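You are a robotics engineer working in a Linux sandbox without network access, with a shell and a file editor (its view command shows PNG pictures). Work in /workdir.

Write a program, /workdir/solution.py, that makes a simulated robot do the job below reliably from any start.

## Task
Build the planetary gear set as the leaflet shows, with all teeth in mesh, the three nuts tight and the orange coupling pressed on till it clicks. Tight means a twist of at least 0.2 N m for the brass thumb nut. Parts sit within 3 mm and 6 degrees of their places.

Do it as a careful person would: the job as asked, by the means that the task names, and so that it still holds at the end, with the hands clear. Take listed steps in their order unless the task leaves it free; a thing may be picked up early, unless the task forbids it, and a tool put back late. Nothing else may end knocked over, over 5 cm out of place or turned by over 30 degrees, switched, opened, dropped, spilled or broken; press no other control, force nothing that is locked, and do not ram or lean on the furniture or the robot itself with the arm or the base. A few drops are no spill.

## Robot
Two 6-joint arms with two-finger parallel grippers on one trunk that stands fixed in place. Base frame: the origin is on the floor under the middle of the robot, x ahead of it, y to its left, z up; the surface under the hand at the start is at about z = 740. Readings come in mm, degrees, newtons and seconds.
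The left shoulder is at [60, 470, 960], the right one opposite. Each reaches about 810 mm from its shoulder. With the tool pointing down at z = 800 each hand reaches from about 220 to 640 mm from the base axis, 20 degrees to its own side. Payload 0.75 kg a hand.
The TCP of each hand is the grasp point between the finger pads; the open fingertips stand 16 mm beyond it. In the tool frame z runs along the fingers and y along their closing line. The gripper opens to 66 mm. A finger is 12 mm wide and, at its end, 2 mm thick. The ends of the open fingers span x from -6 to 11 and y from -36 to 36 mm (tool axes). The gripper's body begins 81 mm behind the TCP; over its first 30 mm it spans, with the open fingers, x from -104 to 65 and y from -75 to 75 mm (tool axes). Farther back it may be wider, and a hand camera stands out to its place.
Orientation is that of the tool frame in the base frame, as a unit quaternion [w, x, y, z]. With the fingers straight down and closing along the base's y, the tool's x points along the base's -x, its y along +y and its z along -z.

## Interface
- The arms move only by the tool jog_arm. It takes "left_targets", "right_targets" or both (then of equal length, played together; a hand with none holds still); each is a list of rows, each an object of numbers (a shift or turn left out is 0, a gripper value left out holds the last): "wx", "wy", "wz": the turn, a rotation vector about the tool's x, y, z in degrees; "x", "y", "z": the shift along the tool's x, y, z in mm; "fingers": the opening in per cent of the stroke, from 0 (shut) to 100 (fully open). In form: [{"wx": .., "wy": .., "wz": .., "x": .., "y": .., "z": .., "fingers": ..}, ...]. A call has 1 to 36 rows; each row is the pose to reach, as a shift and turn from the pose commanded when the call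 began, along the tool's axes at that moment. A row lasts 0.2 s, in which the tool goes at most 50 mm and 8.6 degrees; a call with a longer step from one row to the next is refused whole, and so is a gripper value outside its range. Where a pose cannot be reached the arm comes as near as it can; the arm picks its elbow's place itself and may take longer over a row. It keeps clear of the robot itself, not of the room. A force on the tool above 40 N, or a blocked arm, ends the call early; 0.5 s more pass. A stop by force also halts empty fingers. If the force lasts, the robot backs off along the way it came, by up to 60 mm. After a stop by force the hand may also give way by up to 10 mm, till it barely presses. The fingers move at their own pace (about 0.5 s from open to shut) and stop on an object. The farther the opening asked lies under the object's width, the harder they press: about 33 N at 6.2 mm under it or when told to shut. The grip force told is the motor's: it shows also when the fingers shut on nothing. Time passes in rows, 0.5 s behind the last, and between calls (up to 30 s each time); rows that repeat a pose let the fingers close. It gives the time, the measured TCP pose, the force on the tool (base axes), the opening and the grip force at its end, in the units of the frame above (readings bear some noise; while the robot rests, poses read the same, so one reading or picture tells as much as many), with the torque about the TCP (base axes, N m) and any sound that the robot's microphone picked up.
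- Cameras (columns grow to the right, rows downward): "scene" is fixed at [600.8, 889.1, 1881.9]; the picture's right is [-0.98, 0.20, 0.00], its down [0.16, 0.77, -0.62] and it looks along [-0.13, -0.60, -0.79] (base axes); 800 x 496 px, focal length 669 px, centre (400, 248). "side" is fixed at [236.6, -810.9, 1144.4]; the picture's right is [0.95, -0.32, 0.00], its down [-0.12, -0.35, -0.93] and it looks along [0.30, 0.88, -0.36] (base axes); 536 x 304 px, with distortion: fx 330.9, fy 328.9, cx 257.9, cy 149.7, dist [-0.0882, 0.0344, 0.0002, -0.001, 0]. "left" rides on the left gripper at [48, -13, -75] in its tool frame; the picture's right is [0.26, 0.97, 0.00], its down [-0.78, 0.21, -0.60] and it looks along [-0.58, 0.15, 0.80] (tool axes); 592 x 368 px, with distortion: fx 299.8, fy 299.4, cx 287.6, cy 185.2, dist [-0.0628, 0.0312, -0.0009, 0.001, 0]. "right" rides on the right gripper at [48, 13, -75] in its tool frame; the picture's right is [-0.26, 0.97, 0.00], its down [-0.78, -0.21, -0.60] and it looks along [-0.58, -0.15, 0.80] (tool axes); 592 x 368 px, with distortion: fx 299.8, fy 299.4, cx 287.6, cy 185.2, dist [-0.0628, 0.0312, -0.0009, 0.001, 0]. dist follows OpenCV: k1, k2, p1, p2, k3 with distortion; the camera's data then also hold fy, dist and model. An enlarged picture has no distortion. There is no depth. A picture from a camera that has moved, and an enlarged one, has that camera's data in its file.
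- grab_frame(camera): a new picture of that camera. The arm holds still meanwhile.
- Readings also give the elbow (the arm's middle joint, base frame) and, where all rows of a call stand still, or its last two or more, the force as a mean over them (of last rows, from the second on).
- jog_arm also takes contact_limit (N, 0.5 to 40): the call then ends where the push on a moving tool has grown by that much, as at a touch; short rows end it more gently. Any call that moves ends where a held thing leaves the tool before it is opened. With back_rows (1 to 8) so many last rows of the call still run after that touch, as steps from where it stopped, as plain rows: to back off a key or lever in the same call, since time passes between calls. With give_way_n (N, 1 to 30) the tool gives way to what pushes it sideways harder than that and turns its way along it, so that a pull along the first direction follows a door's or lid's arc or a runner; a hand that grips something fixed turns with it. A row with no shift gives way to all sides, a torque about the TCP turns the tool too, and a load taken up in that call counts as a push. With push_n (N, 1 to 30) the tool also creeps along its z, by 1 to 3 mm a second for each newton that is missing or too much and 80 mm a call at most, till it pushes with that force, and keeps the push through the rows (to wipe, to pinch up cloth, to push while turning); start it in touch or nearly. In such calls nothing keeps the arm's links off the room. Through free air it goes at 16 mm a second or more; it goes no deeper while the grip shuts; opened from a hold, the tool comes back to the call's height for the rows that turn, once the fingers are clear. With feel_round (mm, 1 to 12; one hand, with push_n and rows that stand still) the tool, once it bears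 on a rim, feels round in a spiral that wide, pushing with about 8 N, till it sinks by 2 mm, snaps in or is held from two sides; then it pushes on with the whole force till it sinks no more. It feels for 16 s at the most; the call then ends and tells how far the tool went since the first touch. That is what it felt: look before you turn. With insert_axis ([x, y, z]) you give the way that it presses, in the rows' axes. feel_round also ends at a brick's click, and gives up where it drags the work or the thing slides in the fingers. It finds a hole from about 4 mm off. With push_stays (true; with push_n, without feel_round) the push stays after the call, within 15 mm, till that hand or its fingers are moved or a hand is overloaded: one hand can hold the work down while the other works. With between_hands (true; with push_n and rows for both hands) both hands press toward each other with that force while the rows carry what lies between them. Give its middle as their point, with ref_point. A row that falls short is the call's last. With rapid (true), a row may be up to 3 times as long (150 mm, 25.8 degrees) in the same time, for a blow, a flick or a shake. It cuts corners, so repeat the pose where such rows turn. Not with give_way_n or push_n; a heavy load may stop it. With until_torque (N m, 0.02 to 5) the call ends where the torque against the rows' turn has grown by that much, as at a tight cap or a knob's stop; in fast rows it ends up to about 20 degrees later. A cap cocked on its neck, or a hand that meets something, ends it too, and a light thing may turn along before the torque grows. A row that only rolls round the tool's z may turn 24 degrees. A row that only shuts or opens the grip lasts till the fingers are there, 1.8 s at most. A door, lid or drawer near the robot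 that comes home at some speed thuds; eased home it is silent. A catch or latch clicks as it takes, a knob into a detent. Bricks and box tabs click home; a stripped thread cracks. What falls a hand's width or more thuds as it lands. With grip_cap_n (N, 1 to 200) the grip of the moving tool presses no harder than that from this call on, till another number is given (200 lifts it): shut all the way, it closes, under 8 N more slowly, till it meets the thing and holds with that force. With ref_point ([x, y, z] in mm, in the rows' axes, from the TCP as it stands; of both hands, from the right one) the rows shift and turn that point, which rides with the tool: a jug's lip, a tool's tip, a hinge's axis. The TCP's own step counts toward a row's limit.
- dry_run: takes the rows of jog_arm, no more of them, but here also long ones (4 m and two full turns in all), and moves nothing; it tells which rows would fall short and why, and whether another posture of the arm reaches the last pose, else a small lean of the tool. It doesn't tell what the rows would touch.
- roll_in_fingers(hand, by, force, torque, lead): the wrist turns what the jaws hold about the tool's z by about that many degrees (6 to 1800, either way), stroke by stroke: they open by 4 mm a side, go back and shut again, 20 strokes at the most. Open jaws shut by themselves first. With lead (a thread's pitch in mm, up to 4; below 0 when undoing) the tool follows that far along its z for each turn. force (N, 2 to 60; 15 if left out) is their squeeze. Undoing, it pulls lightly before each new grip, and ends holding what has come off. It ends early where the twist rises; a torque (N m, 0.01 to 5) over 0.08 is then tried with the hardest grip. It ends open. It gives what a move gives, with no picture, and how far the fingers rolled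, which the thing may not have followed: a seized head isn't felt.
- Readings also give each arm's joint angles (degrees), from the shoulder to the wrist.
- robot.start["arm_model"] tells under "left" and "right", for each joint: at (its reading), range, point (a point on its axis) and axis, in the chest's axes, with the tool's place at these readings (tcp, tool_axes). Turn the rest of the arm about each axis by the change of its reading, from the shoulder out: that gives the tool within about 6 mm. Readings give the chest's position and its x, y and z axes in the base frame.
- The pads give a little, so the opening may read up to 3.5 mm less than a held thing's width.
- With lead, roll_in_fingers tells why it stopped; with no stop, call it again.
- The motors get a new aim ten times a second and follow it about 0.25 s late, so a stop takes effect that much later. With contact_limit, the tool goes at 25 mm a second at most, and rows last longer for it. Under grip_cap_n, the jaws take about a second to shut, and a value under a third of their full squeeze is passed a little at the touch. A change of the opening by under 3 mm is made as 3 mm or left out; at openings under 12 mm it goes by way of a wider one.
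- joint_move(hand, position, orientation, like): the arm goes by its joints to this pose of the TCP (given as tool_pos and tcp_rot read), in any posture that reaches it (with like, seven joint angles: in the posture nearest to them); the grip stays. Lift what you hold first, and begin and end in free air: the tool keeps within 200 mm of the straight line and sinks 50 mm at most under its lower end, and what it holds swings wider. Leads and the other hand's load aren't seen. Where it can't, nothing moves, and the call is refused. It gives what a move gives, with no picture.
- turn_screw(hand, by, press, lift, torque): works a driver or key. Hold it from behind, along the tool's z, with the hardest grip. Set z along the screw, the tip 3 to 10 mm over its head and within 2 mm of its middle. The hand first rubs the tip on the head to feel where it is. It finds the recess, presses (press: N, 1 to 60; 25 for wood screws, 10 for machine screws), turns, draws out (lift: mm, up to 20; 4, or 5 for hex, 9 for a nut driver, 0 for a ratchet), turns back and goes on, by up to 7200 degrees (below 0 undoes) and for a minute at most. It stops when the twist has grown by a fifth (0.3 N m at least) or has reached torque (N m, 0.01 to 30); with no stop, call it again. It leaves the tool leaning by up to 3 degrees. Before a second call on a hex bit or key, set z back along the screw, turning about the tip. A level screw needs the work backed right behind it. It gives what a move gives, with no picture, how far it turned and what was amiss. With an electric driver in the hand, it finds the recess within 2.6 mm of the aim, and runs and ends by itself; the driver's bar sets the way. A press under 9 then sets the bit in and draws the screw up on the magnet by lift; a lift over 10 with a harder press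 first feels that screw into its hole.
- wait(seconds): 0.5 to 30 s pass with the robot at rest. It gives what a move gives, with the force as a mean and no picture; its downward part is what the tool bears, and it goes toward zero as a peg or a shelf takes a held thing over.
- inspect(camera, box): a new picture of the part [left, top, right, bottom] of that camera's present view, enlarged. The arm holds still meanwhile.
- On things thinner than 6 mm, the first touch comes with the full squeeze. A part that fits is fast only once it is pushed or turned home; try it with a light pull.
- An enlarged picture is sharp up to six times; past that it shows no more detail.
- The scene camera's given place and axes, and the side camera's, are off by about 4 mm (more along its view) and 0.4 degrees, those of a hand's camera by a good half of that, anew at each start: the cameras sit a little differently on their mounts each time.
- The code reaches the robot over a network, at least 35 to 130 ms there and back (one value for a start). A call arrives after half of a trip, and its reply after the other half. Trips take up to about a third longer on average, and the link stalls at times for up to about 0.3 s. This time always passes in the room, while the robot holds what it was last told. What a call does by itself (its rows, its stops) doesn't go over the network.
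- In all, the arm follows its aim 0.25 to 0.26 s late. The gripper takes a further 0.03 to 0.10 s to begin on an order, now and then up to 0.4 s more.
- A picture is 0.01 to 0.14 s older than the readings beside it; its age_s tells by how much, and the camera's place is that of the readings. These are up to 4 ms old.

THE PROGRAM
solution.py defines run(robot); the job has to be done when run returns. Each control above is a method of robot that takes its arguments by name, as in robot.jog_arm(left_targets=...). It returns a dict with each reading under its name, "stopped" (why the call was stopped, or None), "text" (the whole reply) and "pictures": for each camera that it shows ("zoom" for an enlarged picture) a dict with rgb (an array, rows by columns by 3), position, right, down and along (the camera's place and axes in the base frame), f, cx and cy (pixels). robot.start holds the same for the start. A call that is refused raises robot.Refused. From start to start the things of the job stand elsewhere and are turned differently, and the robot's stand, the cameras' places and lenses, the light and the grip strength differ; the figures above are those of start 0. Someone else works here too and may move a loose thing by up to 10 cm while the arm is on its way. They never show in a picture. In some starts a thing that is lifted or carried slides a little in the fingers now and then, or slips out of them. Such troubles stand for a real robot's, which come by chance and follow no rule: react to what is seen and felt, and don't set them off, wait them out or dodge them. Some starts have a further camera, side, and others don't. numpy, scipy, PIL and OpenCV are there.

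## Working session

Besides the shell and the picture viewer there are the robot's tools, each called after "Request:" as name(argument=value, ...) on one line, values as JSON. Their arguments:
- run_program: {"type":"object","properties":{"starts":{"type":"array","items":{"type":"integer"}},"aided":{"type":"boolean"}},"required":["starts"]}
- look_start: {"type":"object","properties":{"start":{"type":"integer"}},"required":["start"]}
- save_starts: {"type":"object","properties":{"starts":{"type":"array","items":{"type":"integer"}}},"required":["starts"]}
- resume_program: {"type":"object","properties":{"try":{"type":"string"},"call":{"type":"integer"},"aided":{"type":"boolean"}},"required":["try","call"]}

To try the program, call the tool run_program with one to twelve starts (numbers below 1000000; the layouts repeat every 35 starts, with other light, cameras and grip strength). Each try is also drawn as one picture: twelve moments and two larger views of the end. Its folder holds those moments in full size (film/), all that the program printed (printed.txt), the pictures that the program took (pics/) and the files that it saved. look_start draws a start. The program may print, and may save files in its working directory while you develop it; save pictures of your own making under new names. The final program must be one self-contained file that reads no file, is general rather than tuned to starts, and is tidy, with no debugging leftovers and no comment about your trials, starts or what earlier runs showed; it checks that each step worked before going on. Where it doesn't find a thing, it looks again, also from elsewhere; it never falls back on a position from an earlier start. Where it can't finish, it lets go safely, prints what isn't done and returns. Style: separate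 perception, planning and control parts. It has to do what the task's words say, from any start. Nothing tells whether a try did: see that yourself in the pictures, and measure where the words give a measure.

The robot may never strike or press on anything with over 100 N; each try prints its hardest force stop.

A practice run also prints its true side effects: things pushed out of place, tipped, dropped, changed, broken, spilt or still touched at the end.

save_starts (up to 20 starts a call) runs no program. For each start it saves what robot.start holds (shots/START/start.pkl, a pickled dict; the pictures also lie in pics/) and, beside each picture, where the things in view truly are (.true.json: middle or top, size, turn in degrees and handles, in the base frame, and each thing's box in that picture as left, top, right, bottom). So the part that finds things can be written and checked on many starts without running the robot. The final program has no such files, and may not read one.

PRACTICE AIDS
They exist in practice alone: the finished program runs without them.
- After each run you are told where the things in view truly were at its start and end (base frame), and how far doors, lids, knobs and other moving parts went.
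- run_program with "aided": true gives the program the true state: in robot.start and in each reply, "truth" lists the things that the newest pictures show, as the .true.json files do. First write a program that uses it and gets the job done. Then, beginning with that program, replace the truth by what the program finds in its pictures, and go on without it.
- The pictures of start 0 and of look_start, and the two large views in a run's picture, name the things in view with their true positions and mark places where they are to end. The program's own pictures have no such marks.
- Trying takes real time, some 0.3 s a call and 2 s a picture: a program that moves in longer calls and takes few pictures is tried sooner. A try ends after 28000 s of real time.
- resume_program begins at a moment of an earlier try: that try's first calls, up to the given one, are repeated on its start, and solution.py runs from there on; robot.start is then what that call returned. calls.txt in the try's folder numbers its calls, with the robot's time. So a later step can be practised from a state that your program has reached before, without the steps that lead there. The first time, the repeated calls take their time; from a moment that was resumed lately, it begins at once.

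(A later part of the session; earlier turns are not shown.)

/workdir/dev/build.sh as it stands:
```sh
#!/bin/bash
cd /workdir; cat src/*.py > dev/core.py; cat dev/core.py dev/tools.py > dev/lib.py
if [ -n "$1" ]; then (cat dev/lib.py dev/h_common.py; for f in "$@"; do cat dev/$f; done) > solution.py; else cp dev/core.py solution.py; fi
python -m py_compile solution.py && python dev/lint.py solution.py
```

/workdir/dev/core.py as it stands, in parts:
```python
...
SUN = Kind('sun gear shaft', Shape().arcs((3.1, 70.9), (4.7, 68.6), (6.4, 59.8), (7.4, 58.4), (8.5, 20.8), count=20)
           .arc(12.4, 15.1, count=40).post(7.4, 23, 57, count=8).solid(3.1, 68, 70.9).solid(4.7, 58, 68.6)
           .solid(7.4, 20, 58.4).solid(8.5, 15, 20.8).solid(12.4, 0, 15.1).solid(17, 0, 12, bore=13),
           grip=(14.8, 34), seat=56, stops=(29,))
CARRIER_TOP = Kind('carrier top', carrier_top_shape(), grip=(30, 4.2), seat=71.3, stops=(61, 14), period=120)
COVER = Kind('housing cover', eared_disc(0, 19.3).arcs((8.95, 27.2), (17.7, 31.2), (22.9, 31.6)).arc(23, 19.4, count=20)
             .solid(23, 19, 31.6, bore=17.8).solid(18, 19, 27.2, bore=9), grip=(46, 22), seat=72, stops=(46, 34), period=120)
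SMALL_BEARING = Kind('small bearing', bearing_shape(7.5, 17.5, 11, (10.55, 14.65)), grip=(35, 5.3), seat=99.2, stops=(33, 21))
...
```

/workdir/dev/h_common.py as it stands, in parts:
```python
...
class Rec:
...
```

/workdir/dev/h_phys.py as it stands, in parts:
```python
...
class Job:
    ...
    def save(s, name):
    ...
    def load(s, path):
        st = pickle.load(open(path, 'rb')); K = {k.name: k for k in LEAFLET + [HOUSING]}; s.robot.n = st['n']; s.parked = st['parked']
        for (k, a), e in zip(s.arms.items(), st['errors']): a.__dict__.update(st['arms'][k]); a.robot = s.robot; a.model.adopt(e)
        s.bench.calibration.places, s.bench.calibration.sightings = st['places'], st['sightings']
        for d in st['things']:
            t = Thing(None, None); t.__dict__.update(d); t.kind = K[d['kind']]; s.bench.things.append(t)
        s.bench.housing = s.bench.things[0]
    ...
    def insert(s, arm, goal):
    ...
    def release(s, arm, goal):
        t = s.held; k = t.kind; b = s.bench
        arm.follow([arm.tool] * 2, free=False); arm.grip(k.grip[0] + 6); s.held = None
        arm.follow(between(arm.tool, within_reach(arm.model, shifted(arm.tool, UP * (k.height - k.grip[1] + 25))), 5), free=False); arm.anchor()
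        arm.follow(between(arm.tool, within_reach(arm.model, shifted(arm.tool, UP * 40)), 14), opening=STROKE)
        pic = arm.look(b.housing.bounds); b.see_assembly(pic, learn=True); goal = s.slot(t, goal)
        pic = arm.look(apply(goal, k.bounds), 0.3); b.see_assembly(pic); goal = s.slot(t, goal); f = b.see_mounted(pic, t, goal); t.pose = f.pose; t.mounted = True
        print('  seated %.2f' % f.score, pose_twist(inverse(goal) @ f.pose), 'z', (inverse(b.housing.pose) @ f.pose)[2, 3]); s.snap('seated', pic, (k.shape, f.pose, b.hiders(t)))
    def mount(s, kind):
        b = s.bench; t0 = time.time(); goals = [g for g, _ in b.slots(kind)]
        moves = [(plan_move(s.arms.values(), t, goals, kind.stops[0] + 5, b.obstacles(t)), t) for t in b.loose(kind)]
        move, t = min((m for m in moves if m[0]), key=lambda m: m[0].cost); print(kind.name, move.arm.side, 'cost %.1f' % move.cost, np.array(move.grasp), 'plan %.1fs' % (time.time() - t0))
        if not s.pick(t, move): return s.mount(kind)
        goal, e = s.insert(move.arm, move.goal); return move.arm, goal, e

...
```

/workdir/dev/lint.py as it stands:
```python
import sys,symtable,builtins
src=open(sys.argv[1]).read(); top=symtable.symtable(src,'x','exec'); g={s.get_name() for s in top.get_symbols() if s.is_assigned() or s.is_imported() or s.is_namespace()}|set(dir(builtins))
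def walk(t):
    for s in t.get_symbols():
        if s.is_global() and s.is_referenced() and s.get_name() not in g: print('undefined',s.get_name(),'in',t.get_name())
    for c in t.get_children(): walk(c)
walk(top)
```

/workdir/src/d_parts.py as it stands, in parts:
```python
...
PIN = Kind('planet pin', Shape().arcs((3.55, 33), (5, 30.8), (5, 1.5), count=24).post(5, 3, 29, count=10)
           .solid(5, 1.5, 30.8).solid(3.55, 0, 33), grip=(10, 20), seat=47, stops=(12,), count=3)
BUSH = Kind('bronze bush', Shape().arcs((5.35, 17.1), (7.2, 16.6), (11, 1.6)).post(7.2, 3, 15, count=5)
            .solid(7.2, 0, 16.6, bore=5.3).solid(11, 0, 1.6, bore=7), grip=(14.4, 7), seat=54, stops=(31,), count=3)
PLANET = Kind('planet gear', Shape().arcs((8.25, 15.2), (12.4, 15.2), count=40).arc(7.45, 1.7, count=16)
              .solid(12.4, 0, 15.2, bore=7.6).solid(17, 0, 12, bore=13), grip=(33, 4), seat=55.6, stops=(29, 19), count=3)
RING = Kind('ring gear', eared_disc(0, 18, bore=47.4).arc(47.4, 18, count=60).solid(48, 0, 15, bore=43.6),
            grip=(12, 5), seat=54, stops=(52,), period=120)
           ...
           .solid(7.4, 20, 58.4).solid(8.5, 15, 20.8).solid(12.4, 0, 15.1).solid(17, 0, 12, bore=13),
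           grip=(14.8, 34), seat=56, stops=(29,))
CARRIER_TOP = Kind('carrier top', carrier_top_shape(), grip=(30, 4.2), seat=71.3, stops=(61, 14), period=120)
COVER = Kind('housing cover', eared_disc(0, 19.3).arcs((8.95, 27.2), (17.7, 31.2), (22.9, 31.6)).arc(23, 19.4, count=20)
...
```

```bash
cd /workdir && cat src/g_bench.py src/i_plan.py src/j_arm.py
```

```text
class Bench:
    """What is known about the things on the table, and how pictures keep it up to date."""

    ON_TABLE = (5, 5, 0.5, 0.15, 0.15, 5)
    TURNING = (CARRIER, PIN, BUSH, PLANET, CARRIER_TOP)

    def __init__(self, models):
        self.calibration = Calibration(models)
        self.housing, self.things = None, []
        self.clutter = np.zeros((0, 3))

    def loose(self, kind=None):
        return [thing for thing in self.things if not thing.mounted and kind in (None, thing.kind)]

    def mounted(self, *kinds):
        return [thing for thing in self.things if thing.mounted and (not kinds or thing.kind in kinds)]

    def obstacles(self, *but):
        return np.vstack([self.clutter] + [thing.crown for thing in self.things if thing not in but])

    def hiders(self, *but, near=None):
        return [(thing.kind.shape, thing.pose) for thing in self.things if thing not in but
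                and (near is None or np.linalg.norm(thing.position[:2] - near[:2]) < 80 + thing.kind.radius)]

    def slots(self, kind):
        """The free places in the housing for this kind of part, each with the thing that it sits on."""
        if kind is PIN:
            carrier = self.mounted(CARRIER)[0]
            spots = [(apply(carrier.pose, [*hole, 22]), carrier) for hole in PIN_HOLES]
        elif kind in (BUSH, PLANET):
            spots = [(apply(pin.pose, [0, 0, pin.kind.height]), pin) for pin in self.mounted(PIN if kind is BUSH else BUSH)]
        elif kind is NUT:
            spots = [(apply(self.housing.pose, [*stud, 101]), self.housing) for stud in STUDS]
        else:
            base = {SUN: CARRIER, CARRIER_TOP: CARRIER, SMALL_BEARING: SUN, COUPLING: SUN}.get(kind, HOUSING)
            spots = [(apply(thing.pose, [0, 0, thing.kind.height]), thing) for thing in self.mounted(base)]
        yaw = yaw_of(spots[0][1].pose) + (60 if kind is CARRIER else 0)
        return [(upright([x, y, self.housing.position[2] + kind.seat], yaw), base) for (x, y, _), base in spots
                if all(math.hypot(x - other.position[0], y - other.position[1]) > 12 for other in self.mounted(kind))]

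    def move_group(self, group, lead, placed):
        change = twist_pose(pose_twist(placed @ inverse(lead.pose)))
        for thing in group:
            thing.pose = change @ thing.pose

    def fit_group(self, picture, group, lead, prior, spread, reaches):
        shape = Shape()
        for thing in group:
            relative = inverse(lead.pose) @ thing.pose
            shape.include(thing.kind.shape, upright(relative[:3, 3], yaw_of(relative)))
        hiders = self.hiders(*group, near=lead.position)
        return picture.refine(shape, lead.pose, looseness(spread), hiders, prior, reaches)

    def see_assembly(self, picture, learn=False):
        """Sets the housing, with all that is in it, to where this picture shows it; then finds the carrier's turn."""
        fixed = [thing for thing in self.mounted() if thing.kind not in self.TURNING]
        self.move_group(self.mounted(), self.housing, self.calibration.housing)
        fit = self.fit_group(picture, fixed, self.housing, None, (1, 1, 0.7, 0.15, 0.15, 0.4), (2.5, 1.5, 0.8, 0.5, 0.3))
        if fit.score > 0.3:
            self.move_group(self.mounted(), self.housing, fit.pose)
            if learn and fit.score > 0.5 and fit.count > 120:
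                self.calibration.add(picture.model, picture.joints, inverse(picture.camera) @ fit.pose, fit.information)
        if self.mounted(CARRIER) and not self.mounted(COVER):
            self.see_carrier(picture)
        return fit

    def see_carrier(self, picture):
        group, carrier = self.mounted(*self.TURNING), self.mounted(CARRIER)[0]
        centred = self.housing.pose @ upright([0, 0, CARRIER.seat], yaw_of(inverse(self.housing.pose) @ carrier.pose))
        fit = self.fit_group(picture, group, carrier, centred, (0.2, 0.2, 0.3, 0.3, 0.3, 3), (2.5, 1.5, 0.8, 0.5, 0.3))
        if fit.score > 0.3:
            self.move_group(group, carrier, fit.pose)
        return fit

    def see_mounted(self, picture, thing, expected):
        """Fits a part near its place in the housing; it may still stand too high."""
        hiders = self.hiders(thing, near=expected[:3, 3])
        loose = looseness((0.7, 0.7, 2, 2, 2, 5))
        starts = [thing.pose] + [shifted(expected, UP * height) for height in np.arange(0, thing.kind.stops[-1], 2.0)]
        return max((picture.refine(thing.kind.shape, start, loose, hiders) for start in starts), key=merit_of)

    def see_loose(self, picture, thing, reach):
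        """Fits a part that stands on the table within reach of where it was last seen."""
        turns = (0,) if not thing.kind.period else (-6, -3, 0, 3, 6)
        guesses = [upright([*thing.position[:2], TABLE], yaw_of(thing.pose) + angle) for angle in turns]
        return picture.search(thing.kind.shape, guesses, reach, self.ON_TABLE, self.hiders(thing, near=thing.position))

    def see_held(self, picture, thing, hold):
        """Fits the part in the fingers; hold is its pose in the tool's frame as last known."""
        expected, pinch = picture.tool @ hold, picture.tool @ pose(position=Gripper.PINCH)
        loose = looseness((1.5, 1, 1.5, 1.5, 2.5, 2), expected, pinch)
        return picture.refine(thing.kind.shape, expected, loose, self.hiders(thing, near=expected[:3, 3]),
                              reaches=(2.5, 1.8, 1.2, 0.8, 0.5, 0.3, 0.3))


# ======================================================================== planning

Grasp = collections.namedtuple('Grasp', 'cost heading lean side')
Move = collections.namedtuple('Move', 'cost arm grasp goal')
LEANS = (0, 6, 12, 18, 24, 30, 36, 43, 50, 57)
TIGHTNESS = {7.0: 0.0, 4.0: 0.3, 2.0: 1.2, 0.7: 4.0, 0.0: math.inf}
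WALLS = {HOUSING: 51.0, RING: 49.9}                 # what is too wide for the gripper is taken by its wall


def grasp_pose(kind, placed, heading, lean, side=0):
    """The tool's pose that holds a part at this pose; side tells which side of a wide part's wall is held."""
    rotation, slant = leaning(heading, lean), math.radians(lean)
    spot = polar(side * WALLS.get(kind, 0), heading + 90, kind.grip[1] + 3 * math.cos(slant) + 5 * math.sin(slant))
    tilt = aligning(UP, placed[:3, 2])
    return pose(tilt @ rotation, placed[:3, 3] + tilt @ (spot - rotation @ Gripper.PINCH))


def strain(model, tool, rise):
    """How awkward it is for an arm to come down by rise to this pose."""
    poses = tool, shifted(tool, UP * rise)
    if not all(model.reaches(each) for each in poses):
        return math.inf
    joints = np.array([model.joints_for(each) for each in poses])
    return (max(0.0, 40 - joints[:, 2].min()) / 11) ** 2 + (joints[0, 5] / 70) ** 2 + max(0.0, 30 - joints[:, 4].min()) / 10


def grasp_cost(model, kind, placed, heading, lean, side, rise, spare, obstacles):
    tool = grasp_pose(kind, placed, heading, lean, side)
    cost = strain(model, tool, rise)
    if cost < math.inf:
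        cost += TIGHTNESS[Gripper(min(kind.grip[0] + spare, STROKE)).clearance(tool, obstacles)]
    return cost


def nearby(points, centre, radius=190.0):
    return points[np.linalg.norm(points[:, :2] - centre[:2], axis=1) < radius]


def own_obstacles(kind, placed):
    """The parts of a wide thing that the fingers must miss when they take it by its wall."""
    if kind not in WALLS:
        return np.zeros((0, 3))
    return apply(placed, kind.shape.crown[np.linalg.norm(kind.shape.crown[:, :2], axis=1) > 57])


def grasps(model, kind, placed, lean, rise, spare, obstacles):
    """The ways to hold a part at this pose with this lean, best first."""
    ahead = bearing_of(placed[:3, 3] - SHOULDERS[model.side])
    obstacles = np.vstack([nearby(obstacles, placed[:3, 3]), own_obstacles(kind, placed)])
    found = [Grasp(grasp_cost(model, kind, placed, heading, lean, side, rise, spare, obstacles), heading, lean, side)
             for heading in ahead + np.arange(-105, 106, 7.5 if kind in WALLS else 15) for side in ((1, -1) if kind in WALLS else (0,))]
    return sorted(grasp for grasp in found if grasp.cost < math.inf)


def plan_move(arms, thing, goals, rise, obstacles, any_turn=False):
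    """The best way for one arm to take a thing and set it at one of the goals; None if there is none."""
    kind, best = thing.kind, Move(math.inf, None, None, None)
    for lean, arm in itertools.product(LEANS, arms):
        if lean / 8 >= best.cost:
            break
        takes = grasps(arm.model, kind, thing.pose, lean, 40, 12, obstacles)
        for goal in goals if takes else ():
            ahead = bearing_of(goal[:3, 3] - SHOULDERS[arm.side])
            around = np.vstack([nearby(obstacles, goal[:3, 3]), own_obstacles(kind, goal)[:0 if any_turn else None]])
            if kind.period and not any_turn:
                options = [(take, ahead + wrap(take.heading + yaw_of(goal) - yaw_of(thing.pose) - ahead, kind.period) + extra)
                           for take in takes for extra in (0, -kind.period, kind.period)]
            else:
                options = [(takes[0], ahead + angle) for angle in range(-105, 106, 15)]
            for take, heading in options:
                if lean / 8 + take.cost < best.cost and abs(heading - ahead) < 110:
                    cost = lean / 8 + take.cost + grasp_cost(arm.model, kind, goal, heading, lean, take.side, rise, 6, around)
                    if cost < best.cost:
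                        best = Move(cost, arm, take, upright(goal[:3, 3], yaw_of(thing.pose) + heading - take.heading))
    return best if best.arm else None


def within_reach(model, tool):
    """The pose itself, or one as much nearer to the shoulder as the arm needs."""
    inward = unit((SHOULDERS[model.side] - tool[:3, 3]) * [1, 1, 0])
    for _ in range(60):
        if model.joints_for(tool)[2] > 24:
            break
        tool = shifted(tool, 3 * inward)
    return tool


def route(model, start, goal, obstacles, load):
    """A path over the obstacles from start to goal; load holds the points, in the tool's frame, that hang from it."""
    reach = 55 + np.linalg.norm(load[:, :2], axis=1).max()
    track = np.linspace(start[:2, 3], goal[:2, 3], 12)
    under = np.linalg.norm(obstacles[:, None, :2] - track, axis=2).min(1) < reach
    floor = obstacles[under, 2].max(initial=TABLE + 20) + 18
    ends = []
    for end in (start, goal):
        high = shifted(end, UP * max(0.0, floor - apply(end, load)[:, 2].min()))
        inward = unit((SHOULDERS[model.side] - end[:3, 3]) * [1, 1, 0])
        back = shifted(high, inward * np.clip((end[0, 3] - 570) / max(-inward[0], 0.5), 0, 250))
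        ends.append((within_reach(model, high), within_reach(model, back)))
    (up, leave), (down, arrive) = ends
    first, last = model.joints_for(leave), model.joints_for(arrive)
    count = math.ceil(max(np.max(np.abs(last - first)) / 5, np.linalg.norm(arrive[:3, 3] - leave[:3, 3]) / 28)) + 1
    across = [pose(model.tool(first + (last - first) * share)[:3, :3], leave[:3, 3] + (arrive - leave)[:3, 3] * share)
              for share in 0.5 - 0.5 * np.cos(np.pi * np.arange(1, count + 1) / count)]
    across = [within_reach(model, shifted(tool, UP * max(0.0, floor - apply(tool, load)[:, 2].min()))) for tool in across]
    near = between(goal, down, 5.0)[0]
    legs = between(start, up, 22) + between(up, leave) + across + between(arrive, down) + between(down, near, 18)
    return legs + between(near, goal, 2.0)


# ======================================================================== control

class Arm:
    """One arm with its gripper and camera. It is told true poses, and makes up for the joints' sag and friction."""

    def __init__(self, robot, side):
        self.robot, self.side = robot, side
        start = robot.start['pictures'][side]
        self.lens = float(start['f']), np.array([start['cx'], start['cy']]), np.array(start['rgb'].shape[1::-1])
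        self.model = ArmModel(side)
        self.extra_sag, self.extra_friction = np.zeros(6), np.zeros(6)
        self.note(robot.start)
        self.lose_track()

    def read_pose(self, reply):
        w, x, y, z = reply[self.side + '_tcp_rot']
        return pose(Rotation.from_quat([x, y, z, w]).as_matrix(), reply[self.side + '_tool_pos'])

    def note(self, reply):
        self.reply, self.joints = reply, solve_joints(self.side, self.read_pose(reply))
        self.width, self.force = reply[self.side + '_gripper_width'], np.array(reply[self.side + '_wrist_force'])

    @property
    def tool(self):
        return self.model.tool(self.joints)

    def droop(self, joints):
        """How far each joint sags from its command, and how far friction makes it trail."""
        _, points, _ = chain(self.side, joints)
        elbow, wrist = (points[[2, 4]] - points[0]) @ polar(1, joints[0])
        load = (9.2 * elbow + 12.5 * wrist) / 1000
        sag = np.array([0, 0.139 * load + 0.06, 0.35, 0, 0, 0]) + self.extra_sag
        friction = np.array([0.12, 0.315 + 0.062 * abs(load), 0.3, 0.1, 0.25, 0.15]) + self.extra_friction
        return sag, np.maximum(friction, 0.03)

    def lose_track(self, stopped=False):
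        """Guesses the commanded pose after a call that changed it by itself."""
        sag = 0 if stopped else self.droop(self.joints)[0]
        self.command, self.aim, self.tracked = chain(self.side, self.joints - sag)[0], self.joints, False

    def anchor(self):
        """In free air: tells the commanded pose outright, so that it is known again."""
        if not self.tracked:
            x, y, z, w = Rotation.from_matrix(self.command[:3, :3]).as_quat()
            try:
                self.note(self.robot.joint_move(hand=self.side, position=self.command[:3, 3].tolist(),
                                                orientation=[float(w), float(x), float(y), float(z)]))
                self.tracked = True
            except self.robot.Refused:
                pass

    def send(self, commands, opening=None, **options):
        """Plays commanded poses as rows; gives the reason if the call was stopped."""
        steps = []
        for command in commands:
            steps += between(steps[-1] if steps else self.command, command, 48, 8.3)
        for first in range(0, len(steps), 36):
            rows = [dict(zip(('x', 'y', 'z', 'wx', 'wy', 'wz'), pose_twist(inverse(self.command) @ step).tolist()))
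                    for step in steps[first:first + 36]]
            if opening is not None:
                rows[0]['fingers'] = float(np.clip(100 * opening / STROKE, 0, 100))
            self.note(self.robot.jog_arm(**{self.side + '_targets': rows}, **options))
            self.command = steps[first:first + 36][-1]
            if self.reply['stopped']:
                self.lose_track(stopped=True)
                return self.reply['stopped']
        return None

    def follow(self, path, free=True, **options):
        """Takes the tool along true poses, a row each. Moves in free air teach the arm its sag and friction."""
        sag, friction = self.droop(self.joints)
        last = self.joints
        way = np.clip((solve_joints(self.side, self.command) + sag - last) / friction, -1, 1)
        commands = []
        for tool in path:
            goal = self.model.joints_for(tool)
            sag, friction = self.droop(goal)
            way, last = np.clip(way + (goal - last) / 0.04, -1, 1), goal
            commands.append(chain(self.side, goal - sag + way * friction)[0])
        stopped = self.send(commands, **options)
        if free and not stopped:
            miss = np.clip(self.joints - last, -0.6, 0.6) * (np.abs(way) > 0.99)
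            self.extra_sag = np.clip(self.extra_sag + 0.25 * miss, -2, 2)
            self.extra_friction = np.clip(self.extra_friction - 0.08 * miss * way, -0.4, 0.5)
        return stopped

    def glide(self, goal, step=12.0, **options):
        """Moves straight to a pose, slowing down toward its end."""
        start = self.tool
        near = between(goal, start, min(step, 4.0), 1.5)[0]
        return self.follow(between(start, near, step) + between(near, goal, 2.0, 0.8), **options)

    def swing(self, goal, **options):
        """Goes to a pose by the joints, easing in and out."""
        start, end = self.joints, self.model.joints_for(goal)
        count = math.ceil(np.max(np.abs(end - start) / [3, 3, 4, 5, 5, 5])) + 2
        shares = 0.5 - 0.5 * np.cos(np.pi * np.arange(1, count + 1) / count)
        return self.follow([self.model.tool(start + (end - start) * share) for share in shares], **options)

    def grip(self, opening, **options):
        """Moves the fingers alone."""
        return self.send([self.command], opening, **options)

    def look(self, points=None, margin=0.1):
        """A picture from the hand's camera, enlarged round the given points."""
        focal, centre, size = self.lens
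        low, high = np.zeros(2), size
        if points is not None:
            seen = apply(inverse(self.tool @ self.model.mount), points)
            pixels = np.clip(seen[:, :2] / np.maximum(seen[:, 2:], 1) * focal + centre, 0, size)
            low, high = pixels.min(0), pixels.max(0)
        box = size * np.clip(np.max((high - low) / size) * (1 + 2 * margin), 1 / 6, 1)
        corner = np.clip((low + high - box) / 2, 0, size - box)
        reply = self.robot.inspect(camera=self.side, box=[int(v) for v in np.r_[corner, corner + box]])
        picture = Picture(reply['pictures']['zoom'], self.model, self.width)
        self.joints = picture.joints
        return picture
```

```bash
cd /workdir && cat dev/h_common.py dev/h_phys.py dev/r1.py dev/r2.py dev/tools.py; tail -5 runs/019_start0/calls.txt; ls runs/019_start0 | head -50
```

```text
import pickle, time, os
class Rec:
    def __init__(s, robot, n=0): s.r = robot; s.n = n; s.start = robot.start if 'left' in robot.start.get('pictures', {}) and 'right' in robot.start['pictures'] else pickle.load(open('/workdir/shots/0/start.pkl', 'rb')); s.Refused = robot.Refused
    def __getattr__(s, k):
        if k.startswith('__') or k == 'r': raise AttributeError(k)
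        f = getattr(s.r, k)
        def g(**kw):
            s.n += 1
            return f(**kw)
        return g

def viewpoint(arm, point, distance, lean=0, swing=0, roll=0, bank=0):
    heading = bearing_of(point - SHOULDERS[arm.side])
    for extra in range(0, 70, 4):
        for k in (1, 0.7, 0.4):
            R = about_z(heading + swing * k) @ about_x(bank) @ about_y(-(lean + extra)) @ DOWN @ about_z(roll)
            eye = point - R @ unit([-0.36, 0, 0.93]) * distance
            T = pose(R, eye - R @ MOUNTS[arm.side][:3, 3])
            if arm.model.reaches(T) and arm.model.joints_for(T)[2] > 26: return T
def ball(p, r): return np.array(p) + r * np.vstack([np.eye(3), -np.eye(3)])

class Job:
    def __init__(s, robot):
        s.robot = robot; s.arms = {k: Arm(robot, k) for k in ('left', 'right')}; s.bench = Bench([a.model for a in s.arms.values()]); s.k = 0
        s.hold = None; s.held = None; s.parked = set()
    def snap(s, tag, pic, *items):
        im = None
        for (shape, placed, hid), col in zip(items, ((255, 0, 255), (0, 255, 255), (255, 255, 0))): im = draw(pic, shape, placed, im, col, hid)
        im = pic.rgb[:, :, ::-1].copy() if im is None else im
        cv2.putText(im, f'{s.robot.n} {tag}', (4, 14), 0, 0.5, (0, 0, 255), 1); cv2.imwrite(f'd{s.robot.n:03d}.jpg', im)
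    def save(s, name):
        r = s.robot; s.n = r.n; s.robot = None
        for a in s.arms.values(): a.robot = None
        kinds = {id(k): k.name for k in LEAFLET + [HOUSING]}
        for t in s.bench.things: t.kind = t.kind.name
        import types
        st = dict(n=s.n, parked=s.parked, things=[t.__dict__ for t in s.bench.things], arms={k: {n: v for n, v in a.__dict__.items() if n != 'model'} for k, a in s.arms.items()},
                  errors=[a.model.errors for a in s.arms.values()], places=s.bench.calibration.places, sightings=s.bench.calibration.sightings)
        pickle.dump(st, open(f'{name}.pkl', 'wb'))
        K = {k.name: k for k in LEAFLET + [HOUSING]}
        for t in s.bench.things: t.kind = K[t.kind]
        s.robot = r
        for a in s.arms.values(): a.robot = r
        print('saved', name, 'call', s.n, 't', s.arms['left'].reply['t'])
    def load(s, path):
        st = pickle.load(open(path, 'rb')); K = {k.name: k for k in LEAFLET + [HOUSING]}; s.robot.n = st['n']; s.parked = st['parked']
        for (k, a), e in zip(s.arms.items(), st['errors']): a.__dict__.update(st['arms'][k]); a.robot = s.robot; a.model.adopt(e)
        s.bench.calibration.places, s.bench.calibration.sightings = st['places'], st['sightings']
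        for d in st['things']:
            t = Thing(None, None); t.__dict__.update(d); t.kind = K[d['kind']]; s.bench.things.append(t)
        s.bench.housing = s.bench.things[0]
    def travel(s, arm, goal, **kw):
        for o in s.arms.values():
            if o is not arm and o.side not in s.parked: s.park(o)
        s.parked.discard(arm.side)
        load = np.array([[0, 0, TIP + 3.]]) if s.held is None else np.vstack([[0, 0, TIP + 3.], apply(s.hold, s.held.kind.bounds)])
        return arm.follow(route(arm.model, arm.tool, goal, s.bench.obstacles(s.held), load), **kw)
    def park(s, arm):
        sg = 1 if arm.side == 'left' else -1
        arm.follow(route(arm.model, arm.tool, pose(leaning(-10 * sg, 0), SHOULDERS[arm.side] + polar(270, -10 * sg, 20)), s.bench.obstacles(), np.array([[0, 0, TIP + 3.]])), opening=STROKE); s.parked.add(arm.side)
    def calibrate(s, a):
        b = s.bench; cal = b.calibration; s.parked.discard(a.side)
        for i, (d, lean, sw, roll, bank) in enumerate([(280, 0, 0, 0, 0), (260, 20, 35, 30, 0), (260, 10, -35, -30, 0), (230, 0, 0, 50, -15), (230, 0, 0, -50, 15), (250, 35, 0, 0, 0)]):
            H = cal.housing; a.swing(viewpoint(a, H[:3, 3] + [0, 0, 50], d, lean, sw, roll, bank))
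            pic = a.look(ball(H[:3, 3] + [0, 0, 45], 95), 0.15 if i < 2 else 0.05)
            f = pic.search(HOUSING.shape, [H @ pose(about_z(x)) for x in ((-4, 0, 4) if i < 2 else (0,))], 35 if i < 2 else 10, (20, 20, 20, 5, 5, 10))
            f = pic.refine(HOUSING.shape, f.pose, looseness((20, 20, 20, 5, 5, 10)), reaches=(5, 4, 3, 2, 1.5, 1, .5, .3))
            if f.score > 0.4: cal.add(a.model, pic.joints, inverse(pic.camera) @ f.pose, f.information)
            else: print('calib miss', f.score)
        b.housing.pose = cal.housing
    def drag(s, arm, target):
        b = s.bench; H = b.housing; pull = bearing_of(target - H.position[:2]); best = None
        for lean in LEANS:
            for g in grasps(arm.model, HOUSING, H.pose, lean, 70, 14, b.obstacles(H)):
                c = g.cost + lean / 8 + (wrap(g.heading + 90 * g.side - pull, 180) / 25) ** 2
                if best is None or c < best[0]: best = (c, g)
        g = best[1]; print('drag', g, 'pull', pull)
        s.travel(arm, shifted(grasp_pose(HOUSING, H.pose, *g[1:]), UP * 70), opening=24)
        pic = arm.look(H.bounds); f = b.see_assembly(pic); T = grasp_pose(HOUSING, H.pose, *g[1:])
        arm.glide(T); print('err', (arm.tool - T)[:3, 3]); print(arm.grip(0), arm.width, arm.force)
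        start = arm.tool; hold = inverse(start) @ H.pose; shift = np.r_[target - H.position[:2], 0]; way = unit(shift); lead = np.zeros(6)
        for i in range(40):
            done = (arm.tool - start)[:3, 3] @ way; left = np.linalg.norm(shift) - done
            if left < 4: break
            aim = arm.model.joints_for(shifted(start, way * (done + min(left, 14))))
            goal = chain(arm.side, aim - arm.droop(aim)[0] + lead)[0]
            st = arm.send(between(arm.command, goal, 7, 2))
            e = pose_twist(inverse(pose(position=arm.tool[:3, 3])) @ arm.tool @ inverse(start) @ pose(position=start[:3, 3]))
            print(i, 'done %.1f' % done, (arm.tool - start)[:3, 3], turn_vector(arm.tool[:3, :3] @ start[:3, :3].T), arm.force, lead, st)
            if st: lead[:] = 0; continue
            lead += 0.6 * (aim - arm.joints)
        arm.follow(between(arm.tool, arm.tool) * 3, free=False); arm.grip(22); H.pose = arm.tool @ hold
        arm.glide(shifted(arm.tool, UP * 70)); arm.anchor()
        b.calibration.housing_moved(H.pose); H.pose = b.calibration.housing
        for sw in (25, -25):
            arm.swing(viewpoint(arm, H.position + [0, 0, 50], 250, 0, sw), opening=STROKE); pic = arm.look(H.bounds, 0.15)
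            f = pic.search(HOUSING.shape, [H.pose @ pose(about_z(x)) for x in range(-15, 16, 3)], 20, (20, 20, 1, .3, .3, 10))
            b.calibration.add(arm.model, pic.joints, inverse(pic.camera) @ f.pose, f.information); H.pose = b.calibration.housing; print('housing', f.score, H.position, yaw_of(H.pose))
    def pick(s, thing, move):
        arm, g, kind, b = move.arm, move.grasp, thing.kind, s.bench
        above = 25 + kind.height - kind.grip[1]
        s.travel(arm, within_reach(arm.model, shifted(grasp_pose(kind, thing.pose, *g[1:]), UP * max(above, 45))), opening=STROKE)
        pic = arm.look(np.vstack([thing.bounds, ball(thing.position, 30)]), 0.15); f = b.see_loose(pic, thing, 25); s.snap('pick %.2f' % f.score, pic, (kind.shape, f.pose, ()))
        print(' found %.2f' % f.score, f.pose[:3, 3] - thing.position)
        if f.score < 0.5:
            s.travel(arm, viewpoint(arm, thing.position, 300)); pic = arm.look(ball(thing.position, 140), 0)
            f = pic.search(kind.shape, [upright(thing.position, y) for y in range(0, kind.period or 1, 4)], 120, b.ON_TABLE, keep=8); print(' refound %.2f' % f.score, f.pose[:3, 3]); thing.pose = f.pose
            return False
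        thing.pose = f.pose
        T = grasp_pose(kind, thing.pose, *g[1:])
        arm.follow(between(arm.tool, shifted(T, UP * (above - 12)), 8) * 1, opening=min(STROKE, kind.grip[0] + 12))
        arm.glide(T, 8); e0 = (arm.tool - T)[:3, 3]
        if np.linalg.norm(e0) > 1.6: arm.follow([T] * 2)
        e = (arm.tool - T)[:3, 3]; T = arm.tool; arm.grip(0); print(' grasp err', e0, e, 'width', arm.width, 'F', arm.reply[arm.side + '_grip_force'], 'moved', (arm.tool - T)[:3, 3])
        s.hold = inverse(T) @ thing.pose; s.held = thing; s.hold[1, 3] -= apply(s.hold, [0, 0, kind.grip[1]])[1] if not g.side else 0
        st = arm.glide(within_reach(arm.model, shifted(T, UP * 35)), 8); s.see_held(arm); print(' lifted', st, arm.width, arm.force); return True
    def see_held(s, arm):
        t = s.held; t.pose = arm.tool @ s.hold; pic = arm.look(t.bounds, 0.15); f = s.bench.see_held(pic, t, s.hold)
        new = inverse(pic.tool) @ f.pose; print('  held %.2f n%d' % (f.score, f.count), pose_twist(inverse(s.hold) @ new)); s.snap('held %.2f' % f.score, pic, (t.kind.shape, f.pose, ()))
        if f.score > 0.3: s.hold = new
        t.pose = pic.tool @ s.hold
    def slot(s, thing, goal):
        slot, base = min(s.bench.slots(thing.kind), key=lambda x: np.linalg.norm(x[0][:3, 3] - goal[:3, 3]))
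        k = thing.kind; yaw = yaw_of(goal) + (wrap(yaw_of(slot) - yaw_of(goal), k.period) if k.period else 0)
        return pose(aligning(UP, s.bench.housing.pose[:3, 2]) @ about_z(yaw), slot[:3, 3])
    def see_all(s, arm, goal):
        b = s.bench; t = s.held; t.pose = arm.tool @ s.hold
        pic = arm.look(); f = b.see_assembly(pic); t.pose = pic.tool @ s.hold
        s.snap('asm %.2f' % f.score, pic, *[(x.kind.shape, x.pose, b.hiders(x, near=x.position)) for x in [b.housing] + b.mounted(CARRIER) + [t]])
        goal = s.slot(t, goal); e = pose_twist(inverse(goal) @ t.pose); return goal, e, f
    def insert(s, arm, goal):
        t = s.held; k = t.kind; b = s.bench
        s.travel(arm, shifted(goal, UP * (k.stops[0] + 4)) @ inverse(s.hold)); s.see_held(arm)
        for stop in k.stops:
            if stop != k.stops[0]: arm.glide(shifted(goal, UP * (stop + 2)) @ inverse(s.hold), 4, free=False)
            for i in range(5):
                goal, e, f = s.see_all(arm, goal); print('  align %.2f' % f.score, e)
                if np.linalg.norm(e[:2]) < 0.7 + 0.07 * i and np.abs(e[3:5]).max() < 0.8 and (abs(e[5]) < 0.6 or not k.period): break
                if not k.period: goal = goal @ upright([0, 0, 0], e[5])
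                arm.follow(between(arm.tool, shifted(goal, UP * max(stop - 1.5, min(e[2] - 1, stop + 2))) @ inverse(s.hold), 1.5, 0.7) * 1)
        if not k.period: goal = goal @ upright([0, 0, 0], e[5])
        st = arm.follow(between(arm.tool, shifted(goal, -UP * 3) @ inverse(s.hold), 2, 1), free=False)
        s.see_held(arm); goal, e, f = s.see_all(arm, goal); print('  down', st, e, arm.force)
        for amp in (1.5, 3.0):
            if e[2] < 2: break
            if not k.period: goal = goal @ upright([0, 0, 0], e[5])
            tw = 8 if k is SUN else 0
            path = [goal @ upright(polar(amp * min(1, i / 3, (20 - i) / 3), i * 45, max(e[2] - 9, -4)), tw * math.sin(i * math.pi / 5)) @ inverse(s.hold) for i in range(1, 21)]
            st = arm.follow(path + between(path[-1], shifted(goal, -UP * 4) @ inverse(s.hold), 2, 1), free=False)
            s.see_held(arm); goal, e, f = s.see_all(arm, goal); print('  wiggled', st, e, arm.force)
        return goal, e
    def release(s, arm, goal):
        t = s.held; k = t.kind; b = s.bench
        arm.follow([arm.tool] * 2, free=False); arm.grip(k.grip[0] + 6); s.held = None
        arm.follow(between(arm.tool, within_reach(arm.model, shifted(arm.tool, UP * (k.height - k.grip[1] + 25))), 5), free=False); arm.anchor()
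        arm.follow(between(arm.tool, within_reach(arm.model, shifted(arm.tool, UP * 40)), 14), opening=STROKE)
        pic = arm.look(b.housing.bounds); b.see_assembly(pic, learn=True); goal = s.slot(t, goal)
        pic = arm.look(apply(goal, k.bounds), 0.3); b.see_assembly(pic); goal = s.slot(t, goal); f = b.see_mounted(pic, t, goal); t.pose = f.pose; t.mounted = True
        print('  seated %.2f' % f.score, pose_twist(inverse(goal) @ f.pose), 'z', (inverse(b.housing.pose) @ f.pose)[2, 3]); s.snap('seated', pic, (k.shape, f.pose, b.hiders(t)))
    def mount(s, kind):
        b = s.bench; t0 = time.time(); goals = [g for g, _ in b.slots(kind)]
        moves = [(plan_move(s.arms.values(), t, goals, kind.stops[0] + 5, b.obstacles(t)), t) for t in b.loose(kind)]
        move, t = min((m for m in moves if m[0]), key=lambda m: m[0].cost); print(kind.name, move.arm.side, 'cost %.1f' % move.cost, np.array(move.grasp), 'plan %.1fs' % (time.time() - t0))
        if not s.pick(t, move): return s.mount(kind)
        goal, e = s.insert(move.arm, move.goal); return move.arm, goal, e

def setup(j):
    b = j.bench; b.calibration.housing_moved(upright(np.array([489, 44, 740]) + polar(4, -92), -92))
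    b.housing = Thing(HOUSING, b.calibration.housing); b.housing.mounted = True; b.things = [b.housing]
    for k, x, y, yaw in [(LARGE_BEARING, 433, 238, 0), (CARRIER, 478, 451, 177), (PIN, 438, 359, 0), (PIN, 544, 177, 0), (PIN, 672, 361, 0), (BUSH, 373, 366, 0), (BUSH, 492, 284, 0), (BUSH, 478, 377, 0),
        (PLANET, 405, 316, 0), (PLANET, 298, 398, 0), (PLANET, 326, -8, 0), (RING, 526, -139, 6), (SUN, 279, 336, 0), (CARRIER_TOP, 601, -301, 168), (COVER, 313, -168, -86), (SMALL_BEARING, 509, -256, 0),
        (NUT, 281, 250, 0), (NUT, 328, 40, 0), (NUT, 252, -30, 0), (COUPLING, 295, -342, 0)]: b.things.append(Thing(k, upright([x, y, 740], yaw)))
    for a in j.arms.values(): a.anchor(); j.park(a)
    for a in (j.arms['right'], j.arms['left']):
        j.calibrate(a)
        if a.side == 'right': j.park(a)
def run(robot):
    j = Job(Rec(robot)); setup(j); j.save('cal')
    j.drag(j.arms['left'], np.array([432., 110])); j.save('drag')
    for k in (LARGE_BEARING, CARRIER, PIN):
        arm, goal, e = j.mount(k); j.release(arm, goal); j.save(k.name.replace(' ', '_'))
def run(robot):
    j = Job(Rec(robot)); j.load('/workdir/runs/015_start0/large_bearing.pkl')
    for i, k in enumerate((CARRIER, PIN, PIN, PIN, BUSH, BUSH, BUSH, PLANET, PLANET, PLANET)):
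        arm, goal, e = j.mount(k); j.release(arm, goal); j.save(f's{i}')


np.set_printoptions(linewidth=200, suppress=True, precision=2)
def draw(picture, shape, placed, image=None, colour=(255, 0, 255), hiders=()):
    image = picture.rgb[:, :, ::-1].copy() if image is None else image
    _, pixels, normals, seen = picture.outline(shape, placed, hiders)
    for p in pixels[seen & picture.inside(pixels)]:
        cv2.circle(image, tuple(np.round(p * 8).astype(int)), 7, colour, -1, cv2.LINE_AA, 3)
    return image
def tile(ims, cols, out, scale=1):
    h, w = ims[0].shape[:2]; h = int(h * scale); w = int(w * scale)
    L = [cv2.resize(i, (w, h), interpolation=cv2.INTER_AREA) for i in ims]
    while len(L) % cols: L.append(L[0] * 0)
    cv2.imwrite(out, np.vstack([np.hstack(L[i:i + cols]) for i in range(0, len(L), cols)]))
334 431.7 s jog_arm
335 433.9 s jog_arm
336 435.1 s jog_arm
337 435.2 s inspect
338 435.4 s inspect
calls.txt
d084.jpg
d088.jpg
d093.jpg
d095.jpg
d096.jpg
d098.jpg
d100.jpg
d102.jpg
d103.jpg
d109.jpg
d111.jpg
d117.jpg
d119.jpg
d120.jpg
d122.jpg
d124.jpg
d126.jpg
d128.jpg
d131.jpg
d132.jpg
d138.jpg
d140.jpg
d145.jpg
d147.jpg
d148.jpg
d150.jpg
d152.jpg
d153.jpg
d159.jpg
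d161.jpg
d166.jpg
d168.jpg
d169.jpg
d171.jpg
d173.jpg
d175.jpg
d177.jpg
d178.jpg
d184.jpg
d186.jpg
d191.jpg
d193.jpg
d194.jpg
d196.jpg
d198.jpg
d200.jpg
d201.jpg
d207.jpg
d209.jpg
```

```bash
cd /workdir && sed -i "s/grip=(10, 20), seat=47,/grip=(10, 20), seat=46.5,/; s/grip=(14.4, 7), seat=54,/grip=(14.4, 7), seat=54.6,/; s/grip=(33, 4), seat=55.6,/grip=(33, 4), seat=56.3,/; s/seat=56, stops=(29,))/seat=56.3, stops=(29,))/; s/seat=71.3, stops/seat=71.8, stops/" src/d_parts.py && cat > dev/r3.py <<'EOF'
def run(robot):
    j = Job(Rec(robot)); j.load('/workdir/runs/019_start0/s9.pkl')
    arm, goal, e = j.mount(RING); j.save('ring_held'); j.release(arm, goal); j.save('ring')
EOF
dev/build.sh h_phys.py r3.py
```

```text
(no output)
```

Request:
resume_program(try="019_start0", call=338)

```text
start 0: the program ran to its end; ended at 476 s after 29 calls; force stops 0; side effects: none; picture: runs/020_start0/film.png
truly, at the start (base frame, mm): gear housing middle [489.0, 44.0, 790.0], turned -92.0 degrees; large bearing middle [431.0, 230.0, 746.0], turned -111.0 degrees; planet carrier middle [472.0, 442.0, 762.0], turned 176.0 degrees; planet pin middle [543.0, 169.0, 756.0], turned -72.0 degrees; bronze bush middle [491.0, 276.0, 749.0], turned 170.0 degrees; planet gear middle [297.0, 392.0, 748.0], turned -13.0 degrees; planet pin middle [671.0, 353.0, 756.0], turned -100.0 degrees; bronze bush middle [373.0, 359.0, 749.0], turned -44.0 degrees; planet gear middle [324.0, -14.0, 748.0], turned -109.0 degrees; planet pin middle [438.0, 351.0, 756.0], turned 20.0 degrees; bronze bush middle [477.0, 369.0, 749.0], turned 54.0 degrees; planet gear middle [404.0, 308.0, 748.0], turned 176.0 degrees; ring gear middle [522.0, -142.0, 749.0], turned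 6.0 degrees; sun gear shaft middle [278.0, 331.0, 775.0], turned 134.0 degrees; carrier top middle [599.0, -301.0, 745.0], turned 168.0 degrees; housing cover middle [318.0, -160.0, 756.0], turned -86.0 degrees
truly, at the end (base frame, mm): gear housing middle [437.0, 108.0, 790.0], turned -92.0 degrees; large bearing middle [437.0, 104.0, 776.0], turned -107.0 degrees; planet carrier middle [437.0, 112.0, 793.0], turned 92.0 degrees; planet pin middle [463.0, 90.0, 802.0], turned -77.0 degrees; bronze bush middle [436.0, 134.0, 803.0], turned 135.0 degrees; planet gear middle [412.0, 89.0, 804.0], turned 0.0 degrees; bronze bush middle [412.0, 89.0, 803.0], turned -88.0 degrees; planet gear middle [436.0, 134.0, 804.0], turned -74.0 degrees; planet pin middle [436.0, 134.0, 802.0], turned -12.0 degrees; bronze bush middle [463.0, 90.0, 803.0], turned 26.0 degrees; planet gear middle [463.0, 91.0, 804.0], turned 161.0 degrees; ring gear middle [428.0, 100.0, 803.0], turned 28.0 degrees; sun gear shaft middle [278.0, 331.0, 775.0], turned 134.0 degrees; carrier top middle [599.0, -301.0, 745.0], turned 168.0 degrees; housing cover middle [318.0, -160.0, 756.0], turned -86.0 degrees; small bearing middle [514.0, -257.0, 745.0], turned 87.0 degrees
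ring gear right cost 5.6 [ 1.51 35.39 30.    1.  ] plan 0.5s
 found 0.84 [-0.65 -0.68 -0.27]
 grasp err [ 0.42 -0.13  1.  ] [ 0.42 -0.13  1.  ] width 12.2 F 33.4 moved [0.97 0.45 0.17]
  held 0.61 n83 [-0.56 -0.44 -1.18  0.52 -0.2  -1.09]
 lifted None 12.2 [  8.9   9.  -14.6]
  held 0.82 n72 [-1.22 -0.53  0.67  0.19 -0.56 -0.95]
  align 0.68 [-4.65  1.33 47.19  0.01  0.1  -0.95]
  align 0.73 [-2.38  1.89 47.23 -0.17  0.45  0.16]
  align 0.73 [-2.35  1.92 47.38 -0.14  0.27  0.31]
  align 0.73 [-3.1   0.45 48.31 -0.11  0.7  -0.  ]
  align 0.69 [-1.5  -0.44 48.21 -0.24  0.27 -0.08]
  held 0.85 n61 [-0.05 -0.06 -0.18 -0.02  0.18 -0.13]
  down None [-0.13  0.08  0.23 -0.08  0.12 -0.52] [-4.2 -7.6  6.4]
saved ring_held call 361 t 440.4
  seated 0.92 [-0.05  0.11  0.11  0.38 -0.28  0.17] z 54.105452541415616
saved ring call 367 t 440.4
```

```bash
cd /workdir && cat > dev/sheet.py <<'EOF'
import sys, glob, cv2, numpy as np
sys.path.insert(0,'/workdir/dev')
run=sys.argv[1]; cols=int(sys.argv[2]) if len(sys.argv)>2 else 3; sc=float(sys.argv[3]) if len(sys.argv)>3 else 0.8
fs=sorted(glob.glob(glob.glob(f'/workdir/runs/{run}*')[0]+'/d*.jpg'))
if len(sys.argv)>4: fs=[f for f in fs if int(sys.argv[4])<=int(f.split('/')[-1][1:-4].split('_')[0])<=int(sys.argv[5])]
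ims=[cv2.imread(f) for f in fs]; h,w=ims[0].shape[:2]; h=int(h*sc); w=int(w*sc)
L=[cv2.resize(i,(w,h),interpolation=cv2.INTER_AREA) for i in ims]
while len(L)%cols: L.append(L[0]*0)
cv2.imwrite('/workdir/v/a.png',np.vstack([np.hstack(L[i:i+cols]) for i in range(0,len(L),cols)])); print(len(ims),ims[0].shape)
EOF
python dev/sheet.py 020 3 0.8
```

```text
11 (373, 592, 3)
```

View /workdir/v/a.png

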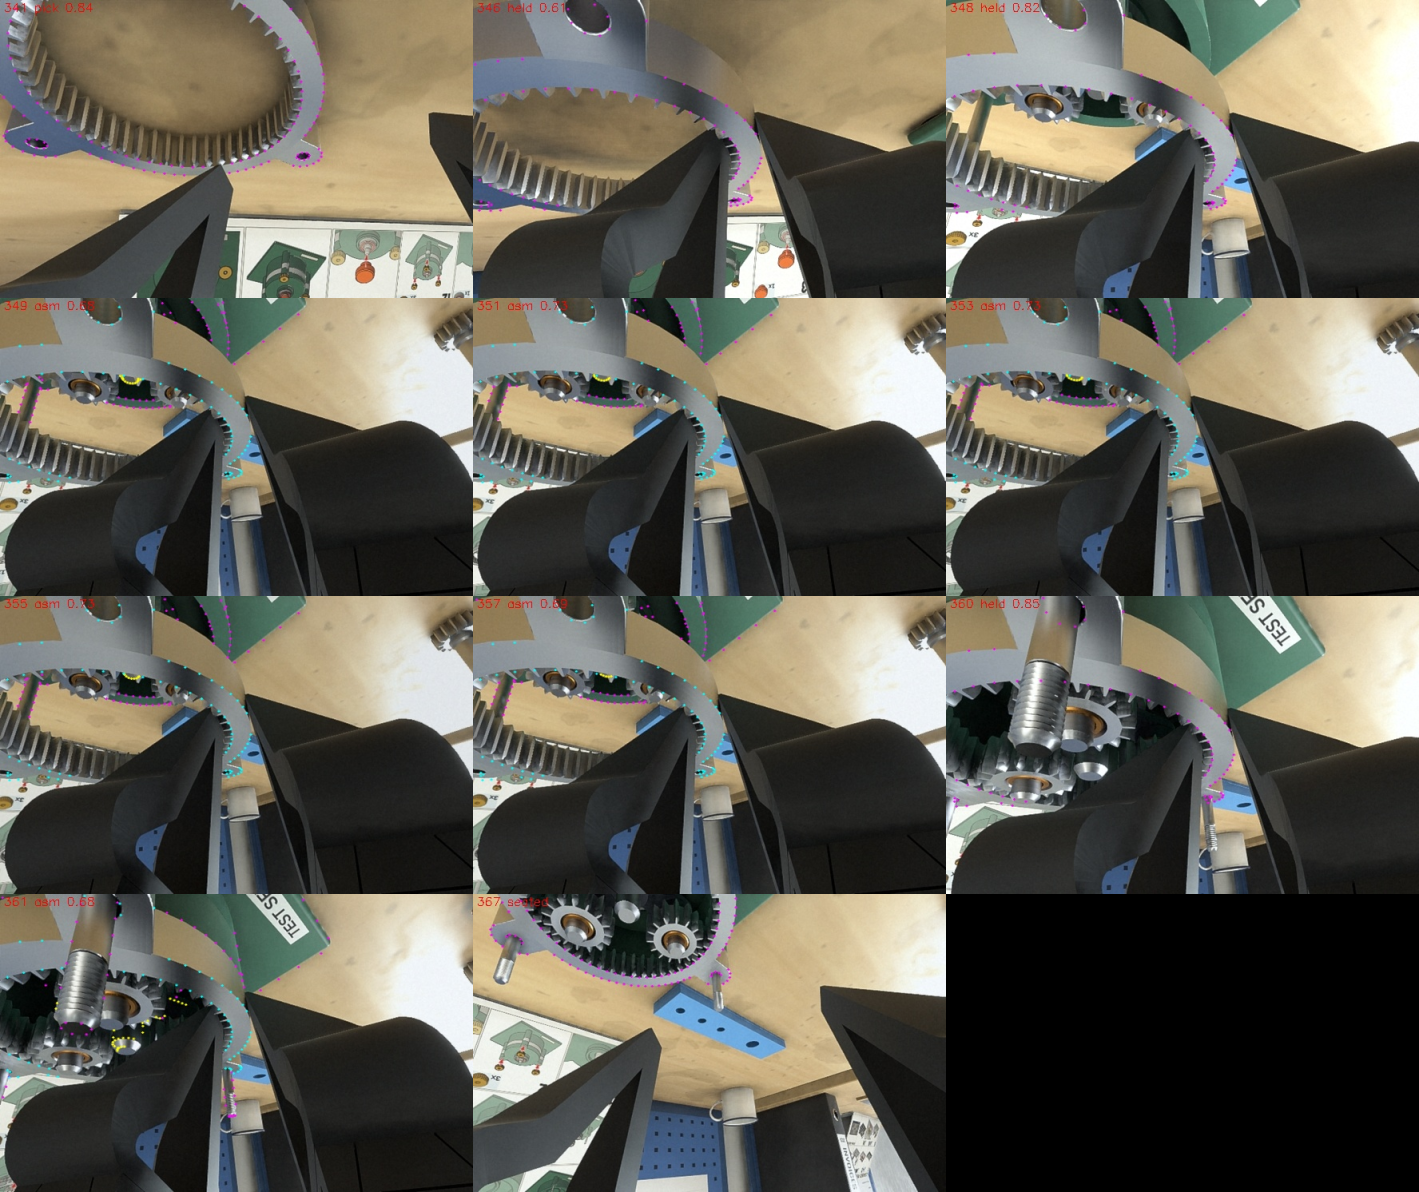

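```bash
cd /workdir && cat > dev/r3.py <<'EOF'
def run(robot):
    j = Job(Rec(robot)); j.load('/workdir/runs/020_start0/ring.pkl')
    for k in (SUN, CARRIER_TOP, COVER, SMALL_BEARING):
        arm, goal, e = j.mount(k); j.release(arm, goal); j.save(k.name.replace(' ', '_'))
        if e[2] > 3: break
EOF
dev/build.sh h_phys.py r3.py; tail -2 runs/020_start0/calls.txt
```

```text
366 476.0 s inspect
367 476.2 s inspect
```

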